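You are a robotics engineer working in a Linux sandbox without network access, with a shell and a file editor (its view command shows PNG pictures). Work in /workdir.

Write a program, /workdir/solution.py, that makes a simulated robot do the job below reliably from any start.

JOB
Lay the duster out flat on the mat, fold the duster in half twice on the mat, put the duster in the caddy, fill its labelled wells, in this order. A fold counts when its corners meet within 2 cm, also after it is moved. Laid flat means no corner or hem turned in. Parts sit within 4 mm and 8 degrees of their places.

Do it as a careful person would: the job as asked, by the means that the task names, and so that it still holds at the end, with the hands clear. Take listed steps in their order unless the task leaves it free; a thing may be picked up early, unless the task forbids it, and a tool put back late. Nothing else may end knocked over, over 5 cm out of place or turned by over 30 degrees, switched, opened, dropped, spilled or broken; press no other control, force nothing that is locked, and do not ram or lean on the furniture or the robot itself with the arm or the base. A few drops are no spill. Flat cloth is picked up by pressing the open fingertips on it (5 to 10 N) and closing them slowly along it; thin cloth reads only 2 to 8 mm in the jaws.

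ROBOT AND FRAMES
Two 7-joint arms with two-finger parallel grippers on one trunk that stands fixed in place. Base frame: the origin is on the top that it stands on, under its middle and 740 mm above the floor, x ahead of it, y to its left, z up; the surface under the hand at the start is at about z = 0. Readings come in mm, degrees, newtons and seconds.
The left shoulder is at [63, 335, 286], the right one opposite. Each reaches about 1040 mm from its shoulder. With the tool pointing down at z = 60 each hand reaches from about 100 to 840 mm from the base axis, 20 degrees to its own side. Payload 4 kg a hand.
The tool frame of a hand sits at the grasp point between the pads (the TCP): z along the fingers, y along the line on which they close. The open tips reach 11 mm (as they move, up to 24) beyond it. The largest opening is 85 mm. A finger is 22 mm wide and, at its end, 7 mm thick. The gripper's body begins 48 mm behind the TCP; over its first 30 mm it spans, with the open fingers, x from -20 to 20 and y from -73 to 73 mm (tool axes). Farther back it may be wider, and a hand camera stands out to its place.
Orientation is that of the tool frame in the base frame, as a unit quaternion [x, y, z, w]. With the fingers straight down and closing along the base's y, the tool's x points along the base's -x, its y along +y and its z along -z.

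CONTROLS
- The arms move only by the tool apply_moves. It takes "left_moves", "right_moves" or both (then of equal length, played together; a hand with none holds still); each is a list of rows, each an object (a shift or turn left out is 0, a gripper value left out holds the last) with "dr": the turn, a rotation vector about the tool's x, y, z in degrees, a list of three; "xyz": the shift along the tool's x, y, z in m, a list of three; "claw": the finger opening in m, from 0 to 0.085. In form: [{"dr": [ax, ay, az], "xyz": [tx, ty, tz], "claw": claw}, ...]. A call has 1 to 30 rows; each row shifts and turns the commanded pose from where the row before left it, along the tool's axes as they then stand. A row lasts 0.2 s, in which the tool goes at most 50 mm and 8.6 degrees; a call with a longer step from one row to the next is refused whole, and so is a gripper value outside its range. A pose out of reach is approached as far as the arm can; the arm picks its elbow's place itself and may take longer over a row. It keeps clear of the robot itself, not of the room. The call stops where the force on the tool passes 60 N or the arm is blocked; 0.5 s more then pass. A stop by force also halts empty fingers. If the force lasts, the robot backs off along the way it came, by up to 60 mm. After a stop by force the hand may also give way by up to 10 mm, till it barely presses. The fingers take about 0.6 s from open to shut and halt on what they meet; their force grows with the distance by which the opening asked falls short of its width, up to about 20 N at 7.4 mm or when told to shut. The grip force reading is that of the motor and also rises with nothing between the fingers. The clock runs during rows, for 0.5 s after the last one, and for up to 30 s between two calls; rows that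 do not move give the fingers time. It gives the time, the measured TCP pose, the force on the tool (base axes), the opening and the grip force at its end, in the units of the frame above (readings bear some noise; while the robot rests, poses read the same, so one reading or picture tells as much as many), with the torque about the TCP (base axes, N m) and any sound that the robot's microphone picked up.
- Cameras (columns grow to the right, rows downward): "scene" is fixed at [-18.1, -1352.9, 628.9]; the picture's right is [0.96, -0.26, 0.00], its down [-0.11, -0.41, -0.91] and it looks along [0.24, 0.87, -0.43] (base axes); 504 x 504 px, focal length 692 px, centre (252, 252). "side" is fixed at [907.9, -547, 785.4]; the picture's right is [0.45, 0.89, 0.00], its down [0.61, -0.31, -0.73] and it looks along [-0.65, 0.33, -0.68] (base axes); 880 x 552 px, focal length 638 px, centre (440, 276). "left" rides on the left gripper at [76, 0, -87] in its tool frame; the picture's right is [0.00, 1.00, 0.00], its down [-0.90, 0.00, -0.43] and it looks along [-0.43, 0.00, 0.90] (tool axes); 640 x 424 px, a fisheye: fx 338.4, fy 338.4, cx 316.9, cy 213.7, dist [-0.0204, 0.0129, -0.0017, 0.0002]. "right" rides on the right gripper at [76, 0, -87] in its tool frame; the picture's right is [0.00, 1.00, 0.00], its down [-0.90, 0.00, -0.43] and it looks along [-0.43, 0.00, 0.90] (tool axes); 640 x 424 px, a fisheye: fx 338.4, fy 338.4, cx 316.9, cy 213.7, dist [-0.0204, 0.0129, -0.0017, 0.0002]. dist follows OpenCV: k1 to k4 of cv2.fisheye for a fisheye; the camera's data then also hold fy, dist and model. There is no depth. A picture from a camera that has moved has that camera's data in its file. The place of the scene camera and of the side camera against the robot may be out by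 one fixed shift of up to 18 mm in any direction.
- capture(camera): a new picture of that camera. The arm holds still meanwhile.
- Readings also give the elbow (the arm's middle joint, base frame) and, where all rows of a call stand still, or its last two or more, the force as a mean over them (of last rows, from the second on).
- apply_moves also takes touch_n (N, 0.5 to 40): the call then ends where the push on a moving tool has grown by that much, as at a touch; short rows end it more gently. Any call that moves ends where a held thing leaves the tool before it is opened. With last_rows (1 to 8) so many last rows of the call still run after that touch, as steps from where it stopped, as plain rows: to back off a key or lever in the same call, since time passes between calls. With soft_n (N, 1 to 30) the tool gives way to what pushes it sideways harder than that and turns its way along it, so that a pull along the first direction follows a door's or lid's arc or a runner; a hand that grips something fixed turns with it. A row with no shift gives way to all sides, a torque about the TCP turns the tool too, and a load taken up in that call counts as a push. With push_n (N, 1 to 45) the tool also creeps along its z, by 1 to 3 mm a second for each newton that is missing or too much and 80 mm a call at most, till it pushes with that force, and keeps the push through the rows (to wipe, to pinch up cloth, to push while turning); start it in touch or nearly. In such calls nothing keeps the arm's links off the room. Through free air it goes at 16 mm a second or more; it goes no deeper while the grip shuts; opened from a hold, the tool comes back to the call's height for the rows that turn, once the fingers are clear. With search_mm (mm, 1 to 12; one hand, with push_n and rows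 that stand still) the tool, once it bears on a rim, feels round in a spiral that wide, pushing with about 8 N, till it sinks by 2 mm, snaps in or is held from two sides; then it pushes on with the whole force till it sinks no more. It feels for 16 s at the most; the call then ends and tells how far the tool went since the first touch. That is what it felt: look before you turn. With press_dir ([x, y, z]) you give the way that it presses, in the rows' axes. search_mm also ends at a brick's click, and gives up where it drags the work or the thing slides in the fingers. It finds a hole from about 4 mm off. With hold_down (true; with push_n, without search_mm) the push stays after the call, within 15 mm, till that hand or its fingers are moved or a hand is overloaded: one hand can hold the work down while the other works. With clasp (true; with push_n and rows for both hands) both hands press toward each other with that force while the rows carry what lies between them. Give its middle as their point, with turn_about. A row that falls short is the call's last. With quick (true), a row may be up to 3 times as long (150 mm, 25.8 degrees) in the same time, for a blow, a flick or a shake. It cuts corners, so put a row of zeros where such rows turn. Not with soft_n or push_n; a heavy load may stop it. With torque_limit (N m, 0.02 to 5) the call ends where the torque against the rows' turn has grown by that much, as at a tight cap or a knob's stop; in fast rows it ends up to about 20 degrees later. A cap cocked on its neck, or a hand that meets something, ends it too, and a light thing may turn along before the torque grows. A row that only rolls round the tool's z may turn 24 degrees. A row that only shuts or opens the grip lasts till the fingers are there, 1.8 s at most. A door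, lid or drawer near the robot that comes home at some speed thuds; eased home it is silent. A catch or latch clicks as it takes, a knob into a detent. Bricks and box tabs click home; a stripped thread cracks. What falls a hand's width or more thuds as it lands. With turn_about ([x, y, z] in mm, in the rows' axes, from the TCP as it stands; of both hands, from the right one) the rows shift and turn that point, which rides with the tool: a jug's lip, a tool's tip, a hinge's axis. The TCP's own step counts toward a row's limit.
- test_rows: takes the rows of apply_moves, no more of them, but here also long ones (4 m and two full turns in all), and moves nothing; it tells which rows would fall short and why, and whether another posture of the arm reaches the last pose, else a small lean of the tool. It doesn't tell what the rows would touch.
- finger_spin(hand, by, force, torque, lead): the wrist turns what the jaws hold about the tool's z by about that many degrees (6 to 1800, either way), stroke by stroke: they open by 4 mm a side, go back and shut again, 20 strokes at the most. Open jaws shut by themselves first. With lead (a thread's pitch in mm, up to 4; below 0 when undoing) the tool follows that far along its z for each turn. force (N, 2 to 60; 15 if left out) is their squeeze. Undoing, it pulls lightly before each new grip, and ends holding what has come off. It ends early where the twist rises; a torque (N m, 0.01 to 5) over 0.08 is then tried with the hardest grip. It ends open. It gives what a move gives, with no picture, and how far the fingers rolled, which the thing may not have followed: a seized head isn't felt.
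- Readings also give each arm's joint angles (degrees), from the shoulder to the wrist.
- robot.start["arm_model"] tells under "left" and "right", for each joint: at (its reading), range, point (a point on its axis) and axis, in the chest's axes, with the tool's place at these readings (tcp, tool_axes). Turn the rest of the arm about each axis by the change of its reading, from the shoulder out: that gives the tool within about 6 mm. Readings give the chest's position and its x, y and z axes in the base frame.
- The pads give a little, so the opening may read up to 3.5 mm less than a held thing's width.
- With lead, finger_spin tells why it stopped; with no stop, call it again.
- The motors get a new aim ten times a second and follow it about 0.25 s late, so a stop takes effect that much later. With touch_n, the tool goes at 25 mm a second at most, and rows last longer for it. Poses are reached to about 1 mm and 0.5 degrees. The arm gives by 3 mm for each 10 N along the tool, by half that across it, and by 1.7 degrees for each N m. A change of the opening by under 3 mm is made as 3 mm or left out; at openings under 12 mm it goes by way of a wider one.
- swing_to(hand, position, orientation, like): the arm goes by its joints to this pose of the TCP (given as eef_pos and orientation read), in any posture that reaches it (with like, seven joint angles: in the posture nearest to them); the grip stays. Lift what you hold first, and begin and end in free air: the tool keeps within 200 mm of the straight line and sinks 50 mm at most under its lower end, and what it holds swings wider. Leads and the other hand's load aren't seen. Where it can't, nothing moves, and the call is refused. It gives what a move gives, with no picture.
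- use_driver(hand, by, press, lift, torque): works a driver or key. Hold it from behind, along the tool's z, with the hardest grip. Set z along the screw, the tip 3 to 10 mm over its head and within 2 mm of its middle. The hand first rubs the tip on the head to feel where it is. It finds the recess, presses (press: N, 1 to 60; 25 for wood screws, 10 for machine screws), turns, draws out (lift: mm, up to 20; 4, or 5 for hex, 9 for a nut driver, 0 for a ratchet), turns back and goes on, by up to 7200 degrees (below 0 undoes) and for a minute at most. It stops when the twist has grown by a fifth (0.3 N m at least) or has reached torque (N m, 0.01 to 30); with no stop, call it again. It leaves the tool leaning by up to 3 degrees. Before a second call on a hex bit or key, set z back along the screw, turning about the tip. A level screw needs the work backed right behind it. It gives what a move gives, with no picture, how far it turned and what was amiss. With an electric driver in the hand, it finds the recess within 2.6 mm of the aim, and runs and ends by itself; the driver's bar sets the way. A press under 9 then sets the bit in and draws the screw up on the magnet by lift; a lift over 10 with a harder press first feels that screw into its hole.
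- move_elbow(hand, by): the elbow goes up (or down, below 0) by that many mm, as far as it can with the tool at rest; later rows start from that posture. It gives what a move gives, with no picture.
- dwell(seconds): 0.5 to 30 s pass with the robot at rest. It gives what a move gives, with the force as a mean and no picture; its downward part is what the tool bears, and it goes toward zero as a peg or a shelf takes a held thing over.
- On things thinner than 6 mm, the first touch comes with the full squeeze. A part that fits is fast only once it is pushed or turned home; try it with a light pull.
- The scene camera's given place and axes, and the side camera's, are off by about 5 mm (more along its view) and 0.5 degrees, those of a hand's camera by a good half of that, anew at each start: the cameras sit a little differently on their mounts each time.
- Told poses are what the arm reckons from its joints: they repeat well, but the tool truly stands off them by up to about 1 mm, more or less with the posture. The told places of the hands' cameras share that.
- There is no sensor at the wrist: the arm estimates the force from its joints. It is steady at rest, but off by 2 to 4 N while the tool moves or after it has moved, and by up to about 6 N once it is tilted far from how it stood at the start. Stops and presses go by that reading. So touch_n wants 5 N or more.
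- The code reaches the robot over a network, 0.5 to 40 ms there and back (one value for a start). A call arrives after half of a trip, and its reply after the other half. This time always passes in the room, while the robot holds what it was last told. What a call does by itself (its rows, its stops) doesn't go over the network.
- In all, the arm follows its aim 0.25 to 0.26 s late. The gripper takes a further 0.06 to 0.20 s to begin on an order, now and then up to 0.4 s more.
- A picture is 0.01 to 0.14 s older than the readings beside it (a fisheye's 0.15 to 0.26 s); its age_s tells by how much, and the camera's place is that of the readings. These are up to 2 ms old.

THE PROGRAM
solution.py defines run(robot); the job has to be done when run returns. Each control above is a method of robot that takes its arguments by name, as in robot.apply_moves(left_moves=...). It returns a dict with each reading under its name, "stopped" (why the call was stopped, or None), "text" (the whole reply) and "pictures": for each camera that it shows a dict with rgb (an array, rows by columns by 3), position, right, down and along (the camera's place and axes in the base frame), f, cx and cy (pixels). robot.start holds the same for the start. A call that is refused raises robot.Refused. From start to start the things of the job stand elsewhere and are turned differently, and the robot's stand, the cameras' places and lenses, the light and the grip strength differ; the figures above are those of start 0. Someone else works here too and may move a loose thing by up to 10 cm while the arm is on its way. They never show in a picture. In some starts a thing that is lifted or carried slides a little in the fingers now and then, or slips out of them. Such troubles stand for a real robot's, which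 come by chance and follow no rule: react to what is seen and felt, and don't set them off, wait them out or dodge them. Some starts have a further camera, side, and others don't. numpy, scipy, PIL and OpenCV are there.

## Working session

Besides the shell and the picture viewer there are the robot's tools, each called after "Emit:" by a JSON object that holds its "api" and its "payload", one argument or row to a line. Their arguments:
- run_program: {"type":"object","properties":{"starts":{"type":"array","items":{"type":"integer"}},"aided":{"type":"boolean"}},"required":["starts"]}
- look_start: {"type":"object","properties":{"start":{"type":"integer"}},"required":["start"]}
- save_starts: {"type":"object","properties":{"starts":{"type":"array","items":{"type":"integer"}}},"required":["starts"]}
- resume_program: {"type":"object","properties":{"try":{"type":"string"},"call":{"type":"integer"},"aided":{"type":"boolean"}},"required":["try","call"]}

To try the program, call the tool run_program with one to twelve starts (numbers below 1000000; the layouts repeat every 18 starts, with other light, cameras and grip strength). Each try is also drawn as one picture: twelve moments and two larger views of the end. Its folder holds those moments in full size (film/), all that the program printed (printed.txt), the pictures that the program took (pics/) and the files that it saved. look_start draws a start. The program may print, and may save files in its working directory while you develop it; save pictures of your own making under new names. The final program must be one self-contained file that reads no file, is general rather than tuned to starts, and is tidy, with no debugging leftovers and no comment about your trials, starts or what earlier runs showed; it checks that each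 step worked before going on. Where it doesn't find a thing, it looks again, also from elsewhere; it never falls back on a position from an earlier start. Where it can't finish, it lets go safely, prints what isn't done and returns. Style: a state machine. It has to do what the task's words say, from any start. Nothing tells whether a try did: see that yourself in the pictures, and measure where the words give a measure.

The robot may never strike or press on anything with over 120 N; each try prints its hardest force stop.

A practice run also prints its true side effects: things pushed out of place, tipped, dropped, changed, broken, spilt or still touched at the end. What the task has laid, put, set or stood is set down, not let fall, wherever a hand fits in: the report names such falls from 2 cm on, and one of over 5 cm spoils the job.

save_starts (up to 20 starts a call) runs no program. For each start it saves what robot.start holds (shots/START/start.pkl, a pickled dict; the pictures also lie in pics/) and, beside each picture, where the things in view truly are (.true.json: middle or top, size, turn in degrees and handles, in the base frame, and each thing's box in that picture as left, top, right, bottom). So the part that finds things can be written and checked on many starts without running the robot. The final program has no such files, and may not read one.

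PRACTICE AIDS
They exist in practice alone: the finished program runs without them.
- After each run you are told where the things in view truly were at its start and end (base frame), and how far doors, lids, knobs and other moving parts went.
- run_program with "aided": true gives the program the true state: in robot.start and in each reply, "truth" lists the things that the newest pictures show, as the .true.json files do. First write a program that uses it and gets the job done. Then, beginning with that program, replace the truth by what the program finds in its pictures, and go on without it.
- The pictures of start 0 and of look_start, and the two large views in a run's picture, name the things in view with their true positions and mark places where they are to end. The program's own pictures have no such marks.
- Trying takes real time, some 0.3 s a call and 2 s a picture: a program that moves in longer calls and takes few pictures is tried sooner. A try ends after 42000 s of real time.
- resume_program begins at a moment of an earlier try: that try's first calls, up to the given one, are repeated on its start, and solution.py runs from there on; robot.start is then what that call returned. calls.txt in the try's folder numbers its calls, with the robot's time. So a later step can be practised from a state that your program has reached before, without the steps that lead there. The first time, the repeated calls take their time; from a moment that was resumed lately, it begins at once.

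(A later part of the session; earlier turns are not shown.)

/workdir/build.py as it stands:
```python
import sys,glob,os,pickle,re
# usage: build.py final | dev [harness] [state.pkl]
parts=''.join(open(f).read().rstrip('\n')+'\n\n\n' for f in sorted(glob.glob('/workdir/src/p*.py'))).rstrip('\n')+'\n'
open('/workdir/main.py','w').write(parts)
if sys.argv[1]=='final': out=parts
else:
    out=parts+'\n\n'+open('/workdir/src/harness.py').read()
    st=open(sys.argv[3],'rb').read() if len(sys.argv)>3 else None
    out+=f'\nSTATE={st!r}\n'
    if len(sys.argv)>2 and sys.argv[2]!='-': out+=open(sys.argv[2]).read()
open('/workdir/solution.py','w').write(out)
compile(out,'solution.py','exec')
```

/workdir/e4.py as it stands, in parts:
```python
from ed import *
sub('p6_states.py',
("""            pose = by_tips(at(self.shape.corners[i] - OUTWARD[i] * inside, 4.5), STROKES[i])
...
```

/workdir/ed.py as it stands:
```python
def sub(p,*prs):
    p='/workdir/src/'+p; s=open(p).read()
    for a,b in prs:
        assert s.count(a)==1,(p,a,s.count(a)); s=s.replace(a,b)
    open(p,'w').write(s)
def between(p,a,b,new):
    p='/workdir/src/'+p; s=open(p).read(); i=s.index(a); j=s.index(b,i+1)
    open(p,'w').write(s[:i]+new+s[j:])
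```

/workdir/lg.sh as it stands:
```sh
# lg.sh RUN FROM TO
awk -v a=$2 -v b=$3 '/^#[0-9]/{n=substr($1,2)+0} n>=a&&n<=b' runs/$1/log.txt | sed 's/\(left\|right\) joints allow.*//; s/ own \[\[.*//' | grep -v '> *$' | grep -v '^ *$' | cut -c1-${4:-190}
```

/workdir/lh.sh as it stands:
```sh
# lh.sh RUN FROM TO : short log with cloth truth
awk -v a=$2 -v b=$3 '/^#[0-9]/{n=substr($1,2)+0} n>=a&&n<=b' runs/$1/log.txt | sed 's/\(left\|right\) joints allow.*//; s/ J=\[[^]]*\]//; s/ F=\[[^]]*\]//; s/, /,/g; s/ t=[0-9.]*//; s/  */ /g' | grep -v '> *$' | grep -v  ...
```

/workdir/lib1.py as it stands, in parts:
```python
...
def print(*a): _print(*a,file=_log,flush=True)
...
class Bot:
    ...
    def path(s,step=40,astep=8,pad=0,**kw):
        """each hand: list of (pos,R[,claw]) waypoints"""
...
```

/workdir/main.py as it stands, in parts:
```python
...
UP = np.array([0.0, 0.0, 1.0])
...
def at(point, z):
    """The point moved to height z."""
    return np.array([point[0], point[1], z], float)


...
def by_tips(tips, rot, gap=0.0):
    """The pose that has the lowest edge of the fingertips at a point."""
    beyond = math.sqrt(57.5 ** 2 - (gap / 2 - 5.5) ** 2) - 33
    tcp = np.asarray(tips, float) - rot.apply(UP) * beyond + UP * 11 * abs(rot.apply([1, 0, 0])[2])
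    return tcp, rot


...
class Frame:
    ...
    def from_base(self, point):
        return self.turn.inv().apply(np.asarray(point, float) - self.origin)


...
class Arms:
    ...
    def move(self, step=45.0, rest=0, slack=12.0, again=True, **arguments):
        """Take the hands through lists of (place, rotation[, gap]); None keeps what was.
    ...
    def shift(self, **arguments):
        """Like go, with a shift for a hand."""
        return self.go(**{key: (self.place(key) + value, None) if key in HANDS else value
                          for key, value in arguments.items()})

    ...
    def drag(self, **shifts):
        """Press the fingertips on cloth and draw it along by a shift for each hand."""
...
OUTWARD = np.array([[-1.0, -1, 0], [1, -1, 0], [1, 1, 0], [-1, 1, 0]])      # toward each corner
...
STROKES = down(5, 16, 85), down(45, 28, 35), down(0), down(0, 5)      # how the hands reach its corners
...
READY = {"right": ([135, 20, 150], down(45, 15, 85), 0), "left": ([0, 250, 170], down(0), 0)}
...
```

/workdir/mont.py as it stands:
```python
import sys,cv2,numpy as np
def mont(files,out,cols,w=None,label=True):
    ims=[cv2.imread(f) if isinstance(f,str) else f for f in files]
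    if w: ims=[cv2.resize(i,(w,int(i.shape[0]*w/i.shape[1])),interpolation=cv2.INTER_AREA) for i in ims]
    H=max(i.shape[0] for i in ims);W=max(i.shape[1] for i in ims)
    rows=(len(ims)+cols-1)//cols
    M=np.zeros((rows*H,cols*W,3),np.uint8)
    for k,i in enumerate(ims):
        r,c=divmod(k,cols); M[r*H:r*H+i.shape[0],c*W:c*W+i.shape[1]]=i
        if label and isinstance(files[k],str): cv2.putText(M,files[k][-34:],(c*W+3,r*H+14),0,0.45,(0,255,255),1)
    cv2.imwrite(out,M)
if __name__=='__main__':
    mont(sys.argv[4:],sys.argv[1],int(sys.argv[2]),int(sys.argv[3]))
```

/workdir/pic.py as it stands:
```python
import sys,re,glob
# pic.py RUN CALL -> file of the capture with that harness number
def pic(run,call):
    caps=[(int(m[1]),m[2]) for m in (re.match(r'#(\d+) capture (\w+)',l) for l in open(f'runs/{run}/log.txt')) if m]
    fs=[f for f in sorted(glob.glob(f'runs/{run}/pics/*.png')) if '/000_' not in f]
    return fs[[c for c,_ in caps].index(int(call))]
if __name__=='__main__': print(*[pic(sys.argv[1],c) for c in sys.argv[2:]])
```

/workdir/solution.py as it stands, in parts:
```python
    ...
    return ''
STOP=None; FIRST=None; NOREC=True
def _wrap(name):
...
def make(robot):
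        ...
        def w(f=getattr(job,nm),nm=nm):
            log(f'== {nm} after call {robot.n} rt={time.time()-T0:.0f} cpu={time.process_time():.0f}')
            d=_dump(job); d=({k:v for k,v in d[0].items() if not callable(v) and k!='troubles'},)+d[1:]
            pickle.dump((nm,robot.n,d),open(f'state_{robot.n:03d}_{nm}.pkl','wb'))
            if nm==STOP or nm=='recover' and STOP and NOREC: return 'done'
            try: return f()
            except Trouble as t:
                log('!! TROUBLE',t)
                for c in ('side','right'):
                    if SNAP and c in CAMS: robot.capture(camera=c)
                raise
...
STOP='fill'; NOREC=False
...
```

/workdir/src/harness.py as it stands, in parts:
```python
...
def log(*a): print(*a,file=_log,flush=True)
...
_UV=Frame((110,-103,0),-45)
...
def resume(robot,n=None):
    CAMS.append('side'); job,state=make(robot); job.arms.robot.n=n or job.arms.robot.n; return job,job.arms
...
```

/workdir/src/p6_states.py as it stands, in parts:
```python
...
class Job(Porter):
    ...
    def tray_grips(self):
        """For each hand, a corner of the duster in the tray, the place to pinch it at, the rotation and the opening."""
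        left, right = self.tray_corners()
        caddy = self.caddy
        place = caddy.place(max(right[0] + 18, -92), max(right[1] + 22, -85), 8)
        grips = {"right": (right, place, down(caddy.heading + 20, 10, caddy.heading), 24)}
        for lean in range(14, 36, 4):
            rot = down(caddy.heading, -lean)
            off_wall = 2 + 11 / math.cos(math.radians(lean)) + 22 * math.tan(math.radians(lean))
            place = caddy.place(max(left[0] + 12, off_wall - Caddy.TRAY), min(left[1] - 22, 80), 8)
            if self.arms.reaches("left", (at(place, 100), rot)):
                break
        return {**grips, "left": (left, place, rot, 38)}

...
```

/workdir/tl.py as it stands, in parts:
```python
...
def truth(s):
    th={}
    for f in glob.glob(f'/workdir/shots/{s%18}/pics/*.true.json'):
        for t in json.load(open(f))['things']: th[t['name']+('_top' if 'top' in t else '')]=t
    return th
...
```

```bash
cd /workdir; cat > f11.py <<'EOF'
import sys,re,glob,numpy as np,os
R=[]
for d in sorted(sum((glob.glob(f'runs/{a}_*') for a in sys.argv[1:]),[])):
    if not os.path.exists(d+'/log.txt'): continue
    c0=None; cs=None
    for l in open(d+'/log.txt'):
        m=re.search(r'own (\[\[.*\]\]) D',l)
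        if m: c=np.array(eval(m[1]))
        if l.startswith('== smooth') and cs is None: cs=c
        if l.startswith('== fold_once'): c0=c; n=l.split()[4]
        if l.startswith('== align') and c0 is not None:
            R.append((c0[3,2],d[5:].replace('start',''),n,'laid z',None if cs is None else cs[:,2].tolist(),'flat z',c0[:,2].tolist(),(c[0]-c[3])[:2].tolist(),(c[1]-c[2])[:2].tolist(),c[0,2])); break
for r in sorted(R): print(*r[1:])
EOF
python f11.py 161 165 167 175
```

```text
161_66 85 laid z [3, 3, 1, 3] flat z [6, 1, 1, 3] [-5, -8] [-6, -10] 4
161_67 92 laid z [3, 3, 1, 3] flat z [3, 1, 1, 3] [-8, -8] [-6, -11] 4
161_72 88 laid z [3, 3, 1, 3] flat z [3, 1, 1, 3] [-10, -18] [-8, -11] 4
161_75 85 laid z [3, 3, 1, 3] flat z [3, 1, 1, 3] [-8, -9] [-9, -8] 3
161_76 105 laid z [3, 1, 1, 4] flat z [3, 1, 1, 3] [-27, 36] [-29, -8] 5
165_75 161 laid z [3, 3, 1, 6] flat z [3, 1, 1, 3] [-12, 0] [-13, -9] 5
167_72 88 laid z [3, 3, 4, 3] flat z [3, 1, 2, 3] [-7, -10] [-7, -7] 4
167_75 126 laid z [3, 3, 9, 3] flat z [3, 1, 1, 3] [-10, -9] [-6, -9] 4
167_88 92 laid z [3, 6, 1, 3] flat z [3, 3, 1, 3] [-12, -18] [-10, -5] 11
167_90 159 laid z [3, 3, 4, 3] flat z [3, 1, 1, 3] [-20, -6] [-11, -10] 3
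167_91 126 laid z [3, 3, 5, 3] flat z [3, 1, 5, 3] [-8, -9] [-7, -10] 5
175_100 120 laid z [3, 3, 1, 3] flat z [3, 1, 1, 3] [-8, -4] [-8, -8] 4
175_101 133 laid z [3, 3, 1, 3] flat z [3, 4, 1, 3] [-8, -10] [-6, -11] 4
175_105 141 laid z [3, 3, 1, 5] flat z [3, 1, 1, 3] [-7, -9] [-6, -8] 5
175_106 92 laid z [6, 4, 11, 3] flat z [11, 1, 8, 3] [-7, -6] [-7, -7] 14
175_95 87 laid z [3, 6, 2, 3] flat z [3, 3, 1, 3] [-7, -9] [-8, -8] 5
175_97 97 laid z [3, 3, 1, 3] flat z [3, 1, 1, 3] [-6, -10] [-7, -9] 6
175_98 90 laid z [3, 3, 1, 3] flat z [3, 1, 1, 3] [-5, -8] [-6, -9] 4
161_68 109 laid z [3, 6, 1, 4] flat z [3, 3, 1, 4] [-7, -10] [-6, -9] 4
161_70 89 laid z [3, 2, 1, 3] flat z [3, 1, 1, 4] [-6, -8] [-8, -10] 4
161_71 88 laid z [3, 2, 1, 3] flat z [5, 1, 1, 4] [-2, -6] [-6, -6] 5
161_73 88 laid z [9, 3, 1, 3] flat z [9, 1, 1, 4] [-7, -7] [-5, -9] 9
161_77 89 laid z [5, 4, 1, 3] flat z [6, 1, 1, 4] [-6, -7] [-8, -7] 7
165_80 89 laid z [3, 3, 1, 3] flat z [3, 1, 1, 4] [-28, -8] [-7, -9] 3
165_83 90 laid z [3, 3, 1, 3] flat z [3, 1, 1, 4] [-4, -8] [-8, -8] 4
165_85 90 laid z [3, 2, 1, 4] flat z [3, 1, 1, 4] [-8, -7] [-7, -9] 5
165_86 88 laid z [3, 4, 1, 3] flat z [3, 1, 1, 4] [-7, -9] [-9, -9] 4
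167_79 88 laid z [3, 3, 1, 3] flat z [3, 1, 1, 4] [-20, 26] [-21, -7] 3
167_80 87 laid z [3, 3, 1, 3] flat z [7, 1, 1, 4] [-8, -6] [-9, -5] 9
167_94 88 laid z [3, 2, 5, 3] flat z [8, 1, 5, 4] [-8, -8] [-8, -11] 10
175_102 104 laid z [3, 3, 1, 3] flat z [3, 1, 1, 4] [-7, -9] [-7, -8] 5
175_99 91 laid z [3, 4, 1, 4] flat z [3, 7, 1, 4] [-10, -9] [-9, -7] 5
165_81 92 laid z [4, 4, 6, 3] flat z [3, 1, 1, 5] [-7, -10] [-8, -10] 5
165_84 107 laid z [3, 4, 1, 3] flat z [3, 1, 1, 5] [-6, -12] [-7, -14] 3
165_87 150 laid z [3, 3, 1, 3] flat z [3, 1, 1, 5] [-8, -7] [-8, -8] 4
167_93 88 laid z [3, 3, 1, 3] flat z [3, 1, 1, 5] [-12, 4] [-13, -5] 4
175_104 93 laid z [3, 4, 1, 3] flat z [3, 1, 1, 5] [-8, -11] [-6, -10] 5
161_69 105 laid z [3, 4, 1, 3] flat z [3, 1, 1, 6] [-10, 0] [-9, -7] 5
165_76 88 laid z [3, 3, 3, 3] flat z [3, 1, 3, 6] [-10, -5] [-10, -8] 5
165_78 93 laid z [3, 3, 1, 3] flat z [3, 1, 1, 6] [-10, -9] [-7, -12] 3
165_82 88 laid z [3, 3, 1, 4] flat z [3, 1, 1, 6] [-8, -4] [-9, -7] 5
167_92 85 laid z [3, 3, 1, 3] flat z [3, 1, 1, 6] [-8, -8] [-7, -8] 4
161_74 114 laid z [3, 3, 3, 3] flat z [3, 1, 1, 7] [-7, -10] [-6, -8] 4
165_79 96 laid z [3, 4, 1, 3] flat z [3, 1, 1, 8] [-22, -27] [-8, -8] 3
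175_96 113 laid z [3, 3, 1, 3] flat z [4, 1, 1, 11] [-22, -23] [-5, -8] 3
175_103 88 laid z [3, 3, 1, 6] flat z [3, 1, 1, 12] [-24, -20] [-8, -9] 14
167_89 112 laid z [3, 4, 5, 19] flat z [3, 1, 1, 13] [-9, -7] [-9, -3] 4
```

```bash
cd /workdir; sh lh.sh 175_start103 71 88 130 | grep -v ' ap r '; cat > x8.py <<'EOF'
def trueD(job):
    return _UV.from_base(np.array(job.arms.robot.truth['duster']['own_corners']))
@guarded
def run(robot):
    job,arms=resume(robot,88)
    robot=arms.robot; robot.capture(camera='right')
    D=trueD(job)[3]; log(D)
    arms.move(left=[READY['left']])
    def press(inside,shift):
        log('press',inside,shift)
        pose=by_tips(at(D-OUTWARD[3]*inside,4.5),STROKES[3])
        arms.move(left=[(pose[0]+UP*40,pose[1]),pose]); arms.drag(left=np.array(shift,float)); arms.shift(left=UP*40,rest=3)
    press([3,3,0],[0,0.1,0])
    press([8,8,0],[0,0.1,0])
    press([42,35,0],[0,0.1,0])
    press([24,15,0],[0,0.1,0])
    press([18,18,0],[0,0.1,0])
    press([10,4,0],[0,0.1,0])
EOF
python build.py dev x8.py runs/175_start103/state_088_fold_once.pkl
```

```text
#71 ap l [401.3 35.9 96.8] gap=2.3 
 own [[398,-132,69],[602,-148,5],[612,13,5],[390,47,62]] D 287/293 open 0.35 top 90.0
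#72 ap l [317.5 214.4 421.2] gap=2.3 
 own [[310,-81,383],[348,-86,96],[363,260,103],[313,227,387]] D 347/445 open 0.19 top 413.0
#73 ap l [ 90.1 208. 172. ] gap=2.3 
 own [[75,-96,136],[288,-93,1],[269,264,1],[77,224,140]] D 409/431 open 0.6 top 159.0
#74 ap l [-63.5 191.9 36. ] gap=2.3 
 own [[-81,-112,5],[245,-114,3],[259,245,1],[-79,208,8]] D 492/492 open 0.92 top 26.0
#75 ap l [-62.4 192.7 35.9] gap=35.7 
 own [[-95,-108,3],[245,-114,3],[260,244,1],[-75,221,6]] D 500/500 open 0.95 top 28.0
#76 ap l [-52.5 202.2 156.4] gap=35.7 
#77 ap l [-69.7 270.6 299.3] gap=85.1 
#78 capture right own [[-95,-108,3],[245,-114,3],[260,244,1],[-75,221,6]] D 500/500 open 0.95 top 28.0
 cloth [[-92,-106],[246,-112],[260,242],[-74,219]] sides [338. 355. 334.5 325.9] area 0.903 blunt [14.1 17. 18.4 30.4]
== smooth after call 78 rt=265 cpu=8
#79 ap l [235.5 226.6 29.1] gap=0.0 
 own [[-93,-112,3],[245,-114,3],[260,243,1],[-75,221,6]] D 501/501 open 0.95 top 28.0
#80 ap l [237.9 209.7 27.4] gap=0.0 
 own [[-96,-136,3],[253,-126,1],[264,227,1],[-93,213,15]] D 511/511 open 0.98 top 15.0
#81 ap l [ -3.1 249.3 167.3] gap=0.0 
 own [[-96,-134,3],[253,-126,1],[262,227,1],[-93,212,14]] D 509/509 open 0.97 top 14.0
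#82 ap l [-69.2 271.1 300.5] gap=84.7 
#83 capture right own [[-96,-134,3],[253,-126,1],[262,227,1],[-93,212,14]] D 509/509 open 0.97 top 14.0
 cloth [[-93,-133],[252,-124],[262,225],[-92,216]] sides [345.1 349.8 353.7 349.1] area 0.936 blunt [14.1 15.6 15.6 15.6]
#84 ap l [-68.3 201. 29.1] gap=0.0 
 own [[-96,-134,3],[253,-126,1],[262,227,1],[-93,218,13]] D 509/509 open 0.98 top 14.0
#85 ap l [-70.2 208.4 27.9] gap=0.0 
 own [[-99,-132,4],[262,-130,2],[265,223,1],[-94,226,13]] D 508/508 open 1.0 top 13.0
#86 ap l [ -1. 251. 166.9] gap=0.0 
 own [[-99,-132,3],[259,-133,1],[264,223,1],[-93,223,12]] D 508/508 open 1.0 top 12.0
#87 ap l [-70.7 271. 299.6] gap=84.7 
#88 capture right own [[-99,-132,3],[259,-133,1],[264,223,1],[-93,223,12]] D 508/508 open 1.0 top 12.0
 cloth [[-96,-130],[259,-131],[265,223],[-93,227]] sides [354.5 353.6 358. 357. ] area 0.965 blunt [14.1 17. 15.6 15.6]
== fold_once after call 88 rt=297 cpu=8
```

Emit:
{"api": "resume_program", "payload": {
  "try": "175_start103",
  "call": 88,
  "aided": true
}}

```text
start 103: the program ran to its end; ended at 211 s after 20 calls; force stops 0; side effects: none; picture: runs/176_start103/film.png
truly, at the start (base frame, mm): duster middle [440.0, -480.0, 17.0], its own corners [[293.0, -486.0, 12.0], [431.0, -633.0, 5.0], [552.0, -527.0, 5.0], [430.0, -335.0, 5.0]], 35% lying open; mat top [110.0, -103.0, 2.0], turned 45.0 degrees; caddy top [438.0, -479.0, 4.0], turned 42.0 degrees; caddy middle [467.0, -453.0, 13.0], turned -48.0 degrees; tool oil dropper middle [213.0, -437.0, 54.0], turned 8.0 degrees; polish tin middle [357.0, -204.0, 24.0], turned -16.0 degrees; grease stick middle [252.0, -367.0, 40.0], turned -11.0 degrees; round brush middle [354.0, -317.0, 53.0], turned -47.0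 degrees; deep twenty-four socket middle [584.0, -682.0, 33.0], turned -57.0 degrees; spark plug socket middle [641.0, -624.0, 32.0], turned -66.0 degrees; short thirty-two socket middle [524.0, -744.0, 19.0], turned 151.0 degrees; tall socket extension middle [638.0, -740.0, 63.0], turned -75.0 degrees; drive adaptor middle [705.0, -565.0, 20.0], turned -58.0 degrees
truly, at the end (base frame, mm): duster middle [207.0, -128.0, 3.0], its own corners [[-53.0, -126.0, 3.0], [199.0, -380.0, 1.0], [455.0, -132.0, 1.0], [202.0, 122.0, 10.0]], 100% lying open; mat top [110.0, -103.0, 2.0], turned 45.0 degrees; caddy top [438.0, -479.0, 4.0], turned 42.0 degrees; caddy middle [467.0, -453.0, 13.0], turned -48.0 degrees; tool oil dropper middle [595.0, -146.0, 54.0], turned 24.0 degrees; polish tin middle [714.0, -332.0, 23.0], turned -18.0 degrees; grease stick middle [645.0, -197.0, 40.0], turned 93.0 degrees; round brush middle [696.0, -249.0, 53.0], turned -47.0 degrees
```

```bash
cd /workdir; sh lh.sh 176_start103 0 300 130 | sed 's/own \[.*\],\(\[[^]]*\]\)\]/D \1/'
```

```text
#89 capture right D [-93,223,12] D 508/508 open 1.0 top 12.0
 true caddy [499.9 4.9 13. ] tilt 0
 true tool oil dropper [373.4 312.5 54. ] tilt 0
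 true polish tin [589. 265.2 23. ] tilt 0
 true grease stick [444.8 311.8 40. ] tilt 0
 true round brush [517.6 311.1 53. ] tilt 0
[-93.3 223.4 12. ]
#90 ap l [ -1.2 248.7 170.4] gap=0.0 
 D [-93,223,12] D 508/508 open 1.0 top 12.0
press [3,3,0] [0,0.1,0]
#91 ap l [-89.4 221.5 29.7] gap=0.0 
 D [-95,225,5] D 508/508 open 1.0 top 10.0
#92 ap l [-88.6 221.4 28.1] gap=0.0 
 D [-95,225,3] D 508/508 open 1.0 top 10.0
#93 ap l [-89.2 221.5 65.7] gap=0.0 
 D [-94,224,11] D 508/508 open 1.0 top 11.0
press [8,8,0] [0,0.1,0]
#94 ap l [-83.6 216.2 29.8] gap=0.0 
 D [-95,225,6] D 508/508 open 1.0 top 10.0
#95 ap l [-84.6 215.8 28.2] gap=0.0 
 D [-95,224,3] D 508/508 open 1.0 top 10.0
#96 ap l [-84.2 216. 65.9] gap=0.0 
 D [-95,223,10] D 508/508 open 1.0 top 10.0
press [42,35,0] [0,0.1,0]
#97 ap l [-50.1 188.5 29.1] gap=0.0 
 D [-94,224,11] D 508/508 open 1.0 top 11.0
#98 ap l [-50.3 188.7 27.9] gap=0.0 
#99 ap l [-50.5 188.8 65.6] gap=0.0 
press [24,15,0] [0,0.1,0]
#100 ap l [-68.9 209.2 29.9] gap=0.0 
 D [-93,225,12] D 508/508 open 1.0 top 12.0
#101 ap l [-68.6 208.7 27.8] gap=0.0 
 D [-94,226,11] D 508/508 open 1.0 top 11.0
#102 ap l [-69.6 209.7 65.3] gap=0.0 
 D [-94,224,10] D 508/508 open 1.0 top 10.0
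press [18,18,0] [0,0.1,0]
#103 ap l [-73.8 204.8 29.3] gap=0.0 
 D [-93,225,13] D 508/508 open 1.0 top 13.0
#104 ap l [-73.7 205.1 27.6] gap=0.0 
 D [-94,226,11] D 508/508 open 1.0 top 11.0
#105 ap l [-73.6 205.1 65. ] gap=0.0 
 D [-94,224,10] D 508/508 open 1.0 top 10.0
press [10,4,0] [0,0.1,0]
#106 ap l [-82.9 219.8 30. ] gap=0.0 
 D [-95,225,6] D 508/508 open 1.0 top 10.0
#107 ap l [-82.9 220.1 28.2] gap=0.0 
 D [-95,225,3] D 508/508 open 1.0 top 10.0
#108 ap l [-83.1 220. 66. ] gap=0.0 
 D [-94,224,10] D 508/508 open 1.0 top 10.0
```

```bash
cd /workdir; cat > f12.py <<'EOF'
import sys,re,glob,numpy as np,os
R=[]
f=lambda v: str(np.round(v).astype(int).tolist()).replace(' ','')
for d in sorted(sum((glob.glob(f'runs/{a}_*') for a in sys.argv[1:]),[])):
    if not os.path.exists(d+'/log.txt'): continue
    c0=None; st=''; g=0; c=None; hang=None; lay=None; pin=None; p=None; cs=None; want=None
    for l in open(d+'/log.txt'):
        if l.startswith('=='): st=l.split()[1]
        m=re.search(r' l \[(.*?)\].*gap=(\S+)',l)
        if m and st=='spread':
            p=np.array(list(map(float,m[1].split())))
            if g>20>float(m[2]) and p[2]<60:
                e=(c[3]-c[0])[:2]; e=e/np.linalg.norm(e); r=(p-c[3])[:2]; pin=(r@[e[1],-e[0]],r@e); gp=m[2]
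            g=float(m[2])
        m=re.search(r'own (\[\[.*\]\]) D',l)
        if m:
            c=np.array(eval(m[1]))
            if st=='spread' and p is not None:
                if p[2]>400 and g<9: hang=c[3]-p; gh=g
                if p[2]<45 and p[0]<0 and g<9: lay=c[3]-p; pl=p
        if l.startswith('== smooth') and cs is None: cs=c
        if l.startswith('== fold_once'): c0=c
        if l.startswith('== align') and c0 is not None:
            a=(c[0]-c[3])[:2]
            R.append((pin[1],'%-8s'%d[5:].replace('start',''),'pin %5.1f %5.1f'%pin,gh,'hang',f(hang),'lay',f(lay),'free',f(cs[3]-pl*[1,1,0]),'z',c0[3,2],f(a),'***'*int(np.linalg.norm(a)>18))); break
for r in sorted(R): print(*r[1:])
EOF
python f12.py 161 165 167 175
```

```text
167_89   pin  17.8 -34.2 2.3 hang [-21,19,-14] lay [-22,22,-4] free [-31,48,19] z 13 [-9,-7] 
161_70   pin   7.9 -33.8 2.4 hang [4,7,-42] lay [-11,14,-33] free [-21,38,3] z 4 [-6,-8] 
161_77   pin  10.5 -31.2 2.6 hang [3,6,-42] lay [-12,15,-34] free [-20,31,3] z 4 [-6,-7] 
165_83   pin   9.2 -29.5 2.4 hang [3,6,-41] lay [-12,15,-34] free [-19,37,3] z 4 [-4,-8] 
161_75   pin  16.0 -29.5 2.0 hang [-18,14,-36] lay [-28,20,-25] free [-39,47,3] z 3 [-8,-9] 
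161_71   pin   7.5 -29.0 2.5 hang [0,5,-42] lay [-14,16,-32] free [-20,38,3] z 4 [-2,-6] 
167_72   pin  10.4 -28.9 2.5 hang [2,5,-42] lay [-12,16,-33] free [-23,44,3] z 3 [-7,-10] 
167_91   pin   7.5 -28.7 2.1 hang [-4,-4,-40] lay [-16,13,-33] free [-17,41,3] z 3 [-8,-9] 
161_68   pin  15.7 -28.5 2.4 hang [-5,10,-40] lay [-18,17,-30] free [-20,30,4] z 4 [-7,-10] 
175_98   pin  12.2 -28.2 2.4 hang [0,11,-41] lay [-14,16,-32] free [-28,39,3] z 3 [-5,-8] 
161_66   pin  12.1 -28.1 2.5 hang [3,10,-39] lay [-12,15,-33] free [-22,31,3] z 3 [-5,-8] 
161_73   pin  11.3 -28.1 2.4 hang [4,5,-41] lay [-11,15,-34] free [-20,41,3] z 4 [-7,-7] 
167_93   pin  16.2 -28.1 2.1 hang [-13,16,-38] lay [-24,21,-27] free [-38,44,3] z 5 [-12,4] 
175_101  pin  11.9 -27.8 2.3 hang [1,11,-39] lay [-14,15,-34] free [-21,39,3] z 3 [-8,-10] 
167_80   pin  13.4 -27.6 2.3 hang [-2,11,-41] lay [-14,17,-31] free [-18,30,3] z 4 [-8,-6] 
165_78   pin  10.9 -27.5 2.3 hang [-2,13,-36] lay [-15,16,-31] free [-11,32,3] z 6 [-10,-9] 
175_103  pin  13.3 -27.3 2.3 hang [-4,13,-34] lay [-16,16,-28] free [-12,29,6] z 12 [-24,-20] ***
165_87   pin  12.9 -27.1 2.4 hang [-4,14,-37] lay [-17,17,-31] free [-15,34,3] z 5 [-8,-7] 
167_79   pin  12.6 -27.1 2.5 hang [0,8,-40] lay [-14,16,-32] free [-19,43,3] z 4 [-20,26] ***
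161_72   pin  13.0 -26.8 2.5 hang [5,5,-40] lay [-9,14,-32] free [-25,32,3] z 3 [-10,-18] ***
167_75   pin  14.0 -26.8 2.0 hang [-19,12,-32] lay [-25,20,-19] free [-34,32,3] z 3 [-10,-9] 
175_100  pin   9.8 -26.7 2.3 hang [5,3,-42] lay [-11,14,-34] free [-22,32,3] z 3 [-8,-4] 
165_86   pin  14.5 -26.7 2.0 hang [-4,10,-40] lay [-17,16,-31] free [-29,36,3] z 4 [-7,-9] 
175_95   pin  11.7 -26.6 2.4 hang [4,8,-39] lay [-9,14,-32] free [-22,34,3] z 3 [-7,-9] 
165_84   pin  13.2 -26.5 2.3 hang [1,11,-39] lay [-13,15,-34] free [-20,39,3] z 5 [-6,-12] 
175_106  pin  15.5 -26.5 2.0 hang [-1,15,-39] lay [-14,16,-34] free [-26,23,3] z 3 [-7,-6] 
175_99   pin  12.3 -26.5 2.5 hang [0,7,-41] lay [-12,17,-32] free [-16,24,4] z 4 [-10,-9] 
175_96   pin  11.9 -26.4 2.6 hang [-4,12,-39] lay [-16,17,-31] free [-15,29,3] z 11 [-22,-23] ***
165_75   pin  14.5 -26.4 2.0 hang [-22,13,-31] lay [-26,22,-18] free [-41,34,6] z 3 [-12,0] 
165_85   pin  12.0 -26.3 2.3 hang [-1,13,-41] lay [-13,17,-31] free [-23,34,4] z 4 [-8,-7] 
167_94   pin  15.0 -26.1 1.9 hang [4,15,-36] lay [-8,16,-30] free [-30,41,3] z 4 [-8,-8] 
165_76   pin  12.2 -26.0 2.3 hang [-3,13,-38] lay [-16,17,-30] free [-15,31,3] z 6 [-10,-5] 
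175_104  pin  13.4 -25.7 2.4 hang [-2,12,-38] lay [-15,17,-30] free [-13,31,3] z 5 [-8,-11] 
175_105  pin  15.0 -25.7 1.9 hang [-16,7,-41] lay [-23,20,-27] free [-32,31,5] z 3 [-7,-9] 
161_74   pin  14.7 -25.6 2.3 hang [-5,16,-43] lay [-16,20,-33] free [-19,32,3] z 7 [-7,-10] 
161_69   pin  13.6 -25.5 2.3 hang [-4,15,-41] lay [-15,19,-32] free [-20,27,3] z 6 [-10,0] 
161_76   pin  13.2 -25.5 1.9 hang [-12,10,-37] lay [-20,18,-26] free [-29,38,4] z 3 [-27,36] ***
175_97   pin  14.6 -25.4 1.5 hang [-11,7,-37] lay [-22,12,-30] free [-30,35,3] z 3 [-6,-10] 
167_90   pin  11.1 -25.3 2.2 hang [6,7,-39] lay [-6,14,-33] free [-24,37,3] z 3 [-20,-6] ***
167_92   pin  14.9 -25.3 2.4 hang [-2,15,-42] lay [-14,21,-33] free [-29,40,3] z 6 [-8,-8] 
165_80   pin  15.9 -24.8 2.3 hang [7,14,-40] lay [-8,17,-35] free [-32,41,3] z 4 [-28,-8] ***
165_79   pin  13.8 -24.7 2.5 hang [-2,12,-39] lay [-15,16,-32] free [-15,30,3] z 8 [-22,-27] ***
165_82   pin  13.3 -24.6 2.0 hang [-1,8,-43] lay [-10,16,-32] free [-20,35,4] z 6 [-8,-4] 
175_102  pin  11.3 -24.5 2.5 hang [-3,8,-38] lay [-14,14,-31] free [-29,38,3] z 4 [-7,-9] 
165_81   pin  16.1 -24.2 2.0 hang [-3,13,-39] lay [-14,16,-32] free [-14,25,3] z 5 [-7,-10] 
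161_67   pin  13.3 -23.9 2.5 hang [1,8,-40] lay [-13,16,-33] free [-24,35,3] z 3 [-8,-8] 
167_88   pin  18.6 -23.6 2.8 hang [-14,3,-12] lay [-16,6,-6] free [-22,38,3] z 3 [-12,-18] ***
```

```bash
cd /workdir; python - <<'EOF'
from ed import *
sub('p6_states.py',("min(left[1] - 22, 80)","min(left[1] - 26, 78)"))
EOF
L=""; for s in 95 96 97 98 99 101 102 103 104 105 106 100; do n=$(awk '/== lay_anew/{f=1} f&&/capture right/{print substr($1,2); exit}' runs/175_start$s/log.txt); L="$L $(python pic.py 175_start$s $n)"; done; python mont.py a.png 4 420 $L
for s in 95 97 99; do n=$(grep -m1 '== lay_anew' runs/175_start$s/log.txt | cut -d' ' -f5); sh lh.sh 175_start$s $n $((n+32)) 100 | grep -v 'gap=\(2[0-9]\|3[0-9]\|4[0-9]\|8[0-9]\)\|true' | awk '/capture/{exit} {print}' | tail -22; echo; done
```

```text
#124 ap r [232.5 76.4 28.7] gap=4.1 
 own [[-91,45,5],[262,61,8],[274,72,4],[-81,53,3]] D 366/366 open 0.48 top 23.0
#125 ap r [232.6 76.4 29.7] gap=4.1 
 own [[-91,45,5],[262,61,6],[274,72,5],[-81,53,3]] D 366/366 open 0.48 top 24.0
 own [[-91,45,4],[262,61,6],[274,72,5],[-81,53,3]] D 366/366 open 0.48 top 24.0
 own [[-91,45,5],[262,61,6],[274,72,5],[-81,53,3]] D 366/366 open 0.48 top 24.0
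#128 ap l [-75.7 77.9 28.6] gap=1.7 
 own [[-91,63,4],[262,61,6],[274,72,5],[-81,57,3]] D 366/366 open 0.47 top 25.0
#129 ap l [-76.7 77.9 29.4] gap=1.7 
 own [[-92,64,6],[262,61,6],[274,72,5],[-81,56,3]] D 366/366 open 0.47 top 24.0
 own [[-89,48,4],[262,61,6],[274,72,5],[-81,52,3]] D 364/364 open 0.47 top 24.0
#132 ap l [-75.4 78. 28.9] gap=2.4 
 own [[-90,64,4],[261,60,7],[274,72,5],[-81,69,3]] D 364/364 open 0.45 top 25.0
#133 ap l [-76.4 78.9 29.6] gap=1.9 
 own [[-91,66,4],[261,60,7],[274,72,5],[-83,69,3]] D 366/366 open 0.45 top 26.0
#134 ap l [-76.4 79.1 89.6] gap=1.9 
#134 ap r [232.2 76.5 90.2] gap=4.1 
 own [[-91,78,51],[260,59,63],[274,69,66],[-64,28,3]] D 366/366 open 0.41 top 85.0
#135 ap l [318.1 210.5 423. ] gap=2.4 
#135 ap r [328.9 -61. 421.8] gap=3.6 
 own [[324,206,382],[360,-66,394],[368,-56,392],[243,52,168]] D 275/280 open 0.21 top 418.0
 own [[323,203,382],[360,-66,394],[368,-57,392],[234,53,170]] D 271/283 open 0.22 top 418.0

#132 ap r [232.9 78.7 30.1] gap=2.3 
 own [[-86,49,4],[261,52,14],[275,66,1],[-78,57,3]] D 361/361 open 0.49 top 22.0
 own [[-85,48,4],[261,52,14],[275,66,1],[-78,57,3]] D 360/360 open 0.49 top 22.0
#135 ap l [-72.8 83.9 28.6] gap=1.5 
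 own [[-86,62,5],[260,51,14],[276,66,1],[-78,66,3]] D 361/361 open 0.48 top 22.0
#136 ap l [-73. 84.1 30. ] gap=1.5 
 own [[-86,59,5],[260,51,14],[276,66,1],[-77,62,3]] D 362/362 open 0.48 top 22.0
 own [[-88,54,5],[260,51,14],[276,66,1],[-76,56,3]] D 364/364 open 0.49 top 22.0
#139 ap l [-73. 83.2 28.7] gap=6.8 
 own [[-86,68,3],[260,51,14],[276,66,1],[-75,69,3]] D 362/362 open 0.45 top 26.0
#140 ap l [-73.3 83.9 29.4] gap=4.9 
 own [[-87,70,3],[260,51,14],[276,66,1],[-75,71,3]] D 363/363 open 0.45 top 27.0
 own [[-88,57,4],[260,51,14],[276,66,1],[-76,58,3]] D 364/364 open 0.48 top 22.0
 own [[-88,54,5],[260,51,14],[276,66,1],[-76,57,3]] D 364/364 open 0.48 top 22.0
#143 ap l [-73.3 83.4 29.2] gap=3.4 
 own [[-88,69,3],[260,51,14],[276,66,1],[-76,71,3]] D 363/363 open 0.46 top 28.0
#144 ap l [-73.3 83.4 30.7] gap=3.4 
 own [[-88,69,4],[260,51,14],[276,66,1],[-75,71,3]] D 363/363 open 0.45 top 29.0
 own [[-88,57,4],[260,51,14],[276,66,1],[-75,59,3]] D 364/364 open 0.48 top 23.0
 own [[-90,57,5],[260,51,14],[276,66,1],[-76,57,3]] D 366/366 open 0.48 top 22.0
#147 ap l [-73.8 84.1 28.5] gap=3.4 
 own [[-88,70,3],[260,50,14],[276,66,1],[-74,70,3]] D 364/364 open 0.46 top 30.0

#120 ap l [-73.4 75.4 28.9] gap=2.1 
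 own [[-91,63,9],[256,47,6],[265,42,1],[-80,53,3]] D 357/357 open 0.47 top 22.0
#121 ap l [-74. 75.1 29.3] gap=2.1 
 own [[-93,65,13],[256,47,6],[265,42,1],[-82,51,3]] D 359/359 open 0.47 top 22.0
#122 ap l [-73.8 75. 90. ] gap=2.1 
#122 ap r [234.9 75.1 89.3] gap=2.1 
 own [[-88,60,65],[260,60,39],[269,41,1],[-80,46,3]] D 358/363 open 0.45 top 76.0
#123 ap l [320. 213.5 420. ] gap=2.1 
#123 ap r [330. -66. 420.6] gap=2.1 
 own [[317,220,379],[360,-80,376],[373,-88,101],[384,231,110]] D 320/419 open 0.11 top 413.0
 own [[317,220,379],[360,-78,374],[368,-70,98],[349,236,109]] D 315/412 open 0.08 top 414.0
#125 ap l [317.8 213.1 421.4] gap=2.1 stopped in row 2 (right hand): the force on the tool changed b
#125 ap r [329.2 -71.1 420.2] gap=2.1 stopped in row 2 (right hand): the force on the tool changed b
 own [[315,217,380],[360,-83,375],[346,-87,100],[344,225,110]] D 312/415 open 0.08 top 415.0
#126 ap l [ 91.6 205.8 171.7] gap=2.1 
#126 ap r [ 93.2 -70. 170.2] gap=2.1 
 own [[78,214,133],[127,-88,129],[266,-106,1],[235,203,1]] D 371/394 open 0.44 top 161.0
#127 ap l [-61.5 194.6 37.4] gap=2.1 
#127 ap r [-62.9 -88.8 38.8] gap=2.1 
 own [[-82,198,3],[-36,-112,19],[211,-160,3],[243,187,1]] D 462/462 open 0.83 top 29.0
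 own [[-95,187,3],[-42,-131,18],[211,-160,3],[241,187,2]] D 462/462 open 0.84 top 29.0
 own [[-95,187,3],[-47,-131,25],[211,-160,3],[241,187,2]] D 462/462 open 0.85 top 39.0
```

View /workdir/a.png

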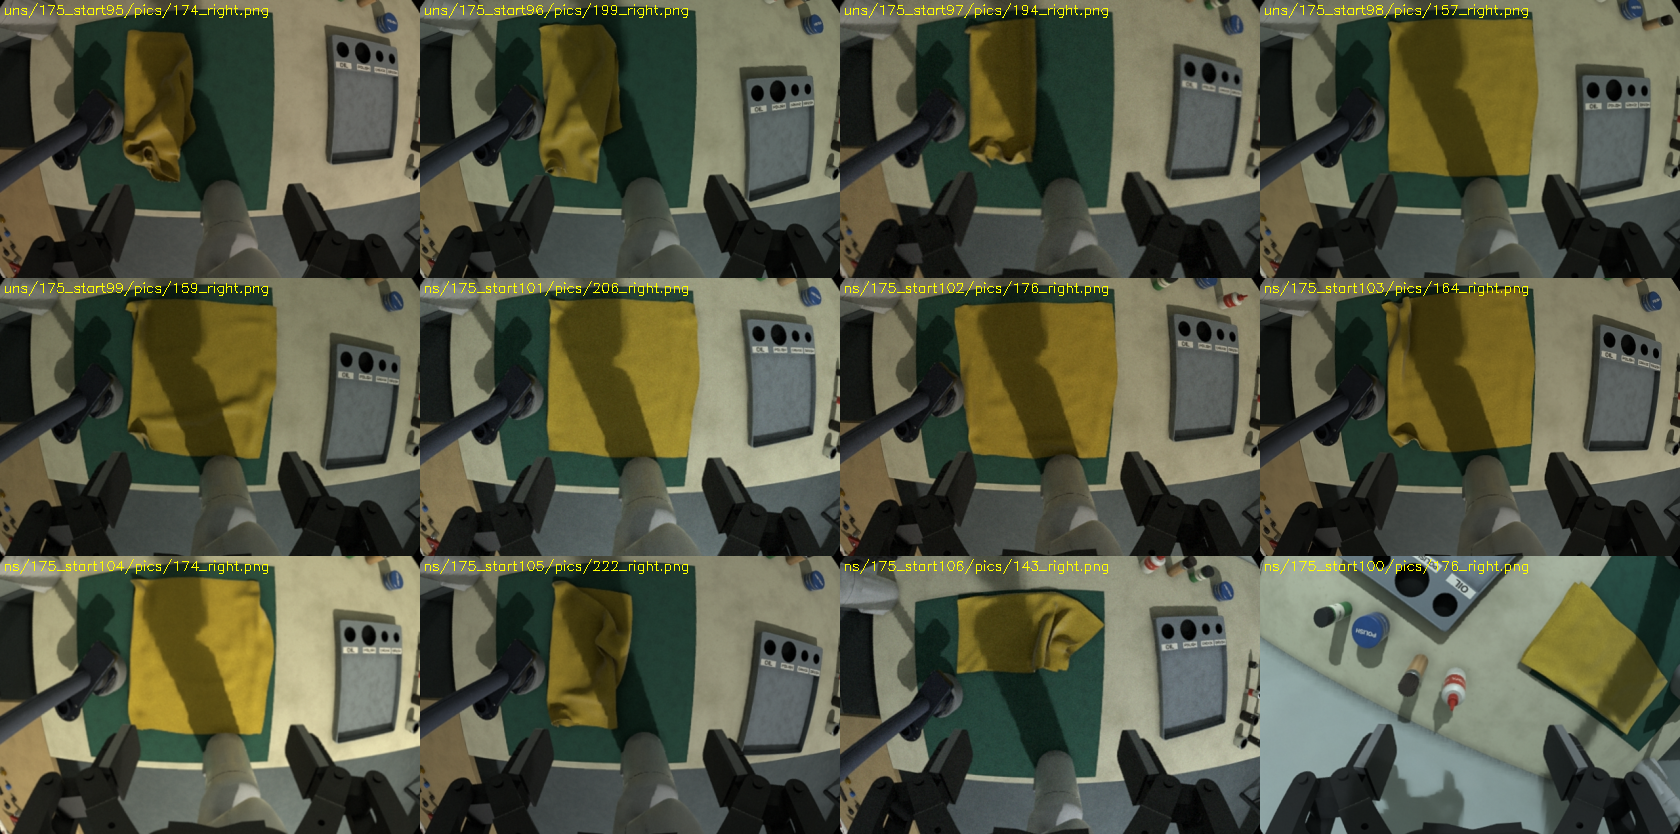

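```bash
cd /workdir; python build.py dev - && sed -i 's/^STOP=None; FIRST=None; NOREC=True/STOP="fill"; FIRST=None; NOREC=False/; s/if nm==STOP or/if nm in(STOP,"lay_anew") or/' solution.py; cat > b3.sh <<'EOF'
python build.py dev - && sed -i 's/^STOP=None; FIRST=None; NOREC=True/STOP="fill"; FIRST=None; NOREC=False/; s/if nm==STOP or/if nm in(STOP,"lay_anew") or/' solution.py
EOF
sh lg.sh 175_start99 135 142 200 | grep -v true; sh lg.sh 175_start104 150 160 200 | grep -v true;  sh lg.sh 167_start91 11 22 200 | grep -v true
```

```text
#135 t=287.1 ap l [-70.  268.3 300.1] F=[-0.1  0.1  1. ] gap=85.1 J=[ 44  -4  -1 112   0  72  -1] 
#135 t=287.1 ap r [ 90.2 -11.8 378.8] F=[1.5 0.6 0. ] gap=85.1 J=[ 76 -28   6 114   9  82 -26] 
#136 capture right
   cloth [[-53, -136], [259, -133], [244, 218], [-107, 208]] sides [311.5 351.3 350.4 348.3] area 0.87 blunt [14.1 17.  17.  17.7]
#137 t=294.1 ap l [220.7 199.5  28.4] F=[ 0.1 -0.6  3. ] gap=0.0 J=[52 52  0 80  0 48 -7] 
#137 t=294.1 ap r [ -29.2 -114.8   63.2] F=[ 1.1 -1.1 -0.5] gap=0.0 J=[-44 -63 -86 145 -58  82 -37] 
     > right hand out of reach, approached as far as the arm can: row 15 (row 15: joint 4 at its end (1 is at the shoulder); short by 35.0 mm and 0.0 degrees) 
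#138 t=294.8 ap l [220.1 201.7  28.7] F=[-0.1  0.3  1.3] gap=0.0 J=[52 52  0 80  0 49 -7] 
#138 t=294.8 ap r [ -30.3 -114.1   57.5] F=[ 0.4 -0.4 -0.5] gap=0.0 J=[-44 -65 -86 145 -60  83 -35] 
     > right hand out of reach, approached as far as the arm can: row 1 (row 1: joint 4 at its end (1 is at the shoulder); short by 29.0 mm and 1.0 degrees) 
!! TROUBLE a move fell short of its pose
== recover after call 138 rt=641 cpu=9
#139 t=296.1 ap l [220.2 201.8  28.6] F=[-0.   0.4  1.2] gap=22.0 J=[52 52  0 80  0 49 -7] 
#139 t=296.1 ap r [ -30.3 -114.1   57.5] F=[ 0.4 -0.3 -0.5] gap=22.0 J=[-44 -65 -86 145 -60  83 -35] 
#140 t=297.9 ap l [219.9 202.4 186.2] F=[-0.1  1.5 -0.1] gap=22.0 J=[52 40 -1 70  1 69 -7] 
#140 t=297.9 ap r [ -29.5 -113.9  184.8] F=[ 0.4  0.2 -1.1] gap=22.0 J=[-31 -52 -64 134 -37  94 -51] 
#141 t=301.0 ap l [-68.8 269.3 299.1] F=[0.6 0.9 0.5] gap=84.7 J=[ 44  -4  -1 111   0  72   0] 
#141 t=301.0 ap r [379.4 219.3 278.4] F=[ 0.9 -0.8 -0.6] gap=85.1 J=[-131  -48  -93   80  -52   97  -74] 
#142 t=308.0 sw r [379.3 219.2 278.5] F=[ 0.4 -0.7  0.6] gap=85.1 J=[  11   24    1   81   -5   73 -114] 
#150 t=306.4 ap l [  0.2 252.8 167.5] F=[-0.5 -0.5 -1. ] gap=0.0 J=[ 44  16  -5 117   2  47  -5] 
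#150 t=306.4 ap r [133.8  17.8 147.6] F=[ 0.5 -0.2 -0.7] gap=0.0 J=[ 31  15 -13 128   3  53 -46] 
#151 t=309.3 ap l [-70.7 270.3 299.9] F=[-1.2 -1.3  0.1] gap=85.2 J=[ 40  -4  -4 112   0  72   1] 
#151 t=309.3 ap r [ 88.8  -7.8 377.7] F=[-1.6 -1.1 -0.9] gap=85.2 J=[ 43 -27  -8 113  -3  81  -5] 
#152 capture right
   cloth [[-86, -162], [203, -157], [199, 174], [-95, 173]] sides [289.3 330.5 293.6 335.4] area 0.766 blunt [14.1 17.  18.4 32.5]
#153 t=312.0 ap l [-38.3 118.2  29.8] F=[ 0.1 -0.8  0.1] gap=0.0 J=[ 65  36  -6 122   3  27 -28] 
#154 t=317.3 ap l [31.7 49.9 27.7] F=[-3.   1.1  6.8] gap=0.0 J=[ 70  42  -6 104   3  38 -32] 
#155 t=321.2 ap l [ 19.  111.2 123.5] F=[ 0.3 -0.1  0.2] gap=0.0 J=[ 25  50 -72 108  50  66 -71] stopped in row 5 (left hand): the arm was blocked (upper arm on something outside); the commanded pose 
#156 t=322.3 ap l [33.  50.9 29. ] F=[ 0.4 -0.1  2.9] gap=0.0 J=[ 39  61 -62 103  58  60 -79] 
!! TROUBLE a move was stopped: stopped in row 5 (left hand): the arm was blocked (upper arm on something outside); the commanded pose is now the measured one
== recover after call 156 rt=722 cpu=9
#157 t=323.5 ap l [33.3 50.1 28.9] F=[0.2 0.2 4. ] gap=21.6 J=[ 39  61 -62 103  58  60 -79] 
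#157 t=323.5 ap r [ 88.7  -7.9 377.8] F=[-2.  -1.3 -0.8] gap=85.2 J=[ 43 -27  -8 113  -3  81  -5] 
#158 t=325.0 ap l [ 33.   51.1 129.5] F=[-1.7 -0.6 -0.4] gap=21.9 J=[ 35  53 -70  98  48  71 -73] 
#158 t=325.0 ap r [ 88.7  -8.  377.8] F=[-2.1 -1.2 -0.8] gap=85.2 J=[ 43 -27  -8 113  -3  81  -5] 
     > left hand out of reach, approached as far as the arm can: row 5 (row 5: the arm would meet the other arm; short by 26.0 mm and 0.0 degrees) 
#159 t=326.3 ap l [-29.  112.1 128.2] F=[ 0.4 -0.4 -0.5] gap=21.9 J=[ 24  47 -74 114  48  64 -75] stopped in row 4 (left hand): the arm was blocked (upper arm on something outside); the commanded pose
#160 t=327.2 ap l [ 33.9  51.3 129.3] F=[-1.1 -0.2  0. ] gap=21.9 J=[ 35  53 -70  98  48  71 -73] 
!! TROUBLE a move was stopped: stopped in row 4 (left hand): the arm was blocked (upper arm on something outside); the commanded pose is now the measured one
== recover after call 160 rt=734 cpu=9
#11 capture right
   standing 52 [348. 178.   0.] 0 0.67
   lying 52 [371.1 162.5  26. ] 143 0.66
   standing 30 [ 297.7 -130.1    0. ] 0 0.5
   lying 30 [ 326.9 -107.9   15. ] -144 0.35
   standing 26 [279.7 -47.5   0. ] 0 0.75
   lying 26 [506.6 -98.9  61. ] 146 0.24
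   standing 35 [274.7  40.2   0. ] 0 0.55
   lying 35 [315.7  29.7  17.5] 167 0.31
== park after call 11 rt=34 cpu=6
#12 t=23.1 ap r [370.8 220.9 155.9] F=[-1.4 -0.7 -0.3] gap=85.3 J=[-13  40 -45  91  32  62 -26] 
#13 t=25.9 sw r [370.9 221.3 156.3] F=[-1.8 -0.2  0.2] gap=85.3 J=[14 32  0 92  0 56  0] 
#14 capture right
   standing 52 [347.1 178.9   0. ] 0 0.67
#15 t=26.9 ap r [344.7 176.8 154.8] F=[ 0.1 -0.1  1.3] gap=72.5 J=[ 14  26  -1 103   0  51   0] 
#16 t=31.8 ap r [345.4 178.3  45.4] F=[-0.4 -1.1  2.5] gap=72.0 J=[ 14  38   0 108   1  34  -1] 
#17 t=32.5 ap r [345.1 178.4  45.7] F=[-1.3 -0.4  1.9] gap=72.0 J=[ 14  38  -1 108   0  34   0] 
#18 t=34.4 ap r [345.5 178.3  46.1] F=[-1.4 -0.   2.3] gap=52.1 J=[ 14  38  -1 108   0  34   0] 
#19 capture right
   held 52 [-1.4  0.  46.9] was [-0.3  0.  46.1] tilt -1.0
#20 t=35.8 ap r [365.6 183.4  66.3] F=[-0.7 -0.8  2.5] gap=52.7 J=[ 12  37   0 104   1  39   1] stopped in row 4 (right hand): the force on the tool passed its limit at 60 N (the readings are from aft
!! TROUBLE a move was stopped: stopped in row 4 (right hand): the force on the tool passed its limit at 60 N (the readings are from after the stop); the commanded pose is now the measured one
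== recover after call 20 rt=46 cpu=7
#21 t=37.1 ap l [-45.9 217.9 330.4] F=[ 0.1  0.  -0.4] gap=85.3 J=[ 70  -1  14 104   0  78   0] 
#21 t=37.1 ap r [364.4 183.3  65.2] F=[-1.3  1.   2.4] gap=75.2 J=[ 12  37   0 104   1  38   1] 
#22 t=38.6 ap l [-45.9 217.9 330.3] F=[ 0.2 -0.1 -0.3] gap=85.3 J=[ 70  -1  14 104   0  78   0] 
#22 t=38.6 ap r [364.7 183.1 185.6] F=[-0.2  1.3  0.9] gap=75.2 J=[12 26 -1 97  1 57  1] 
```

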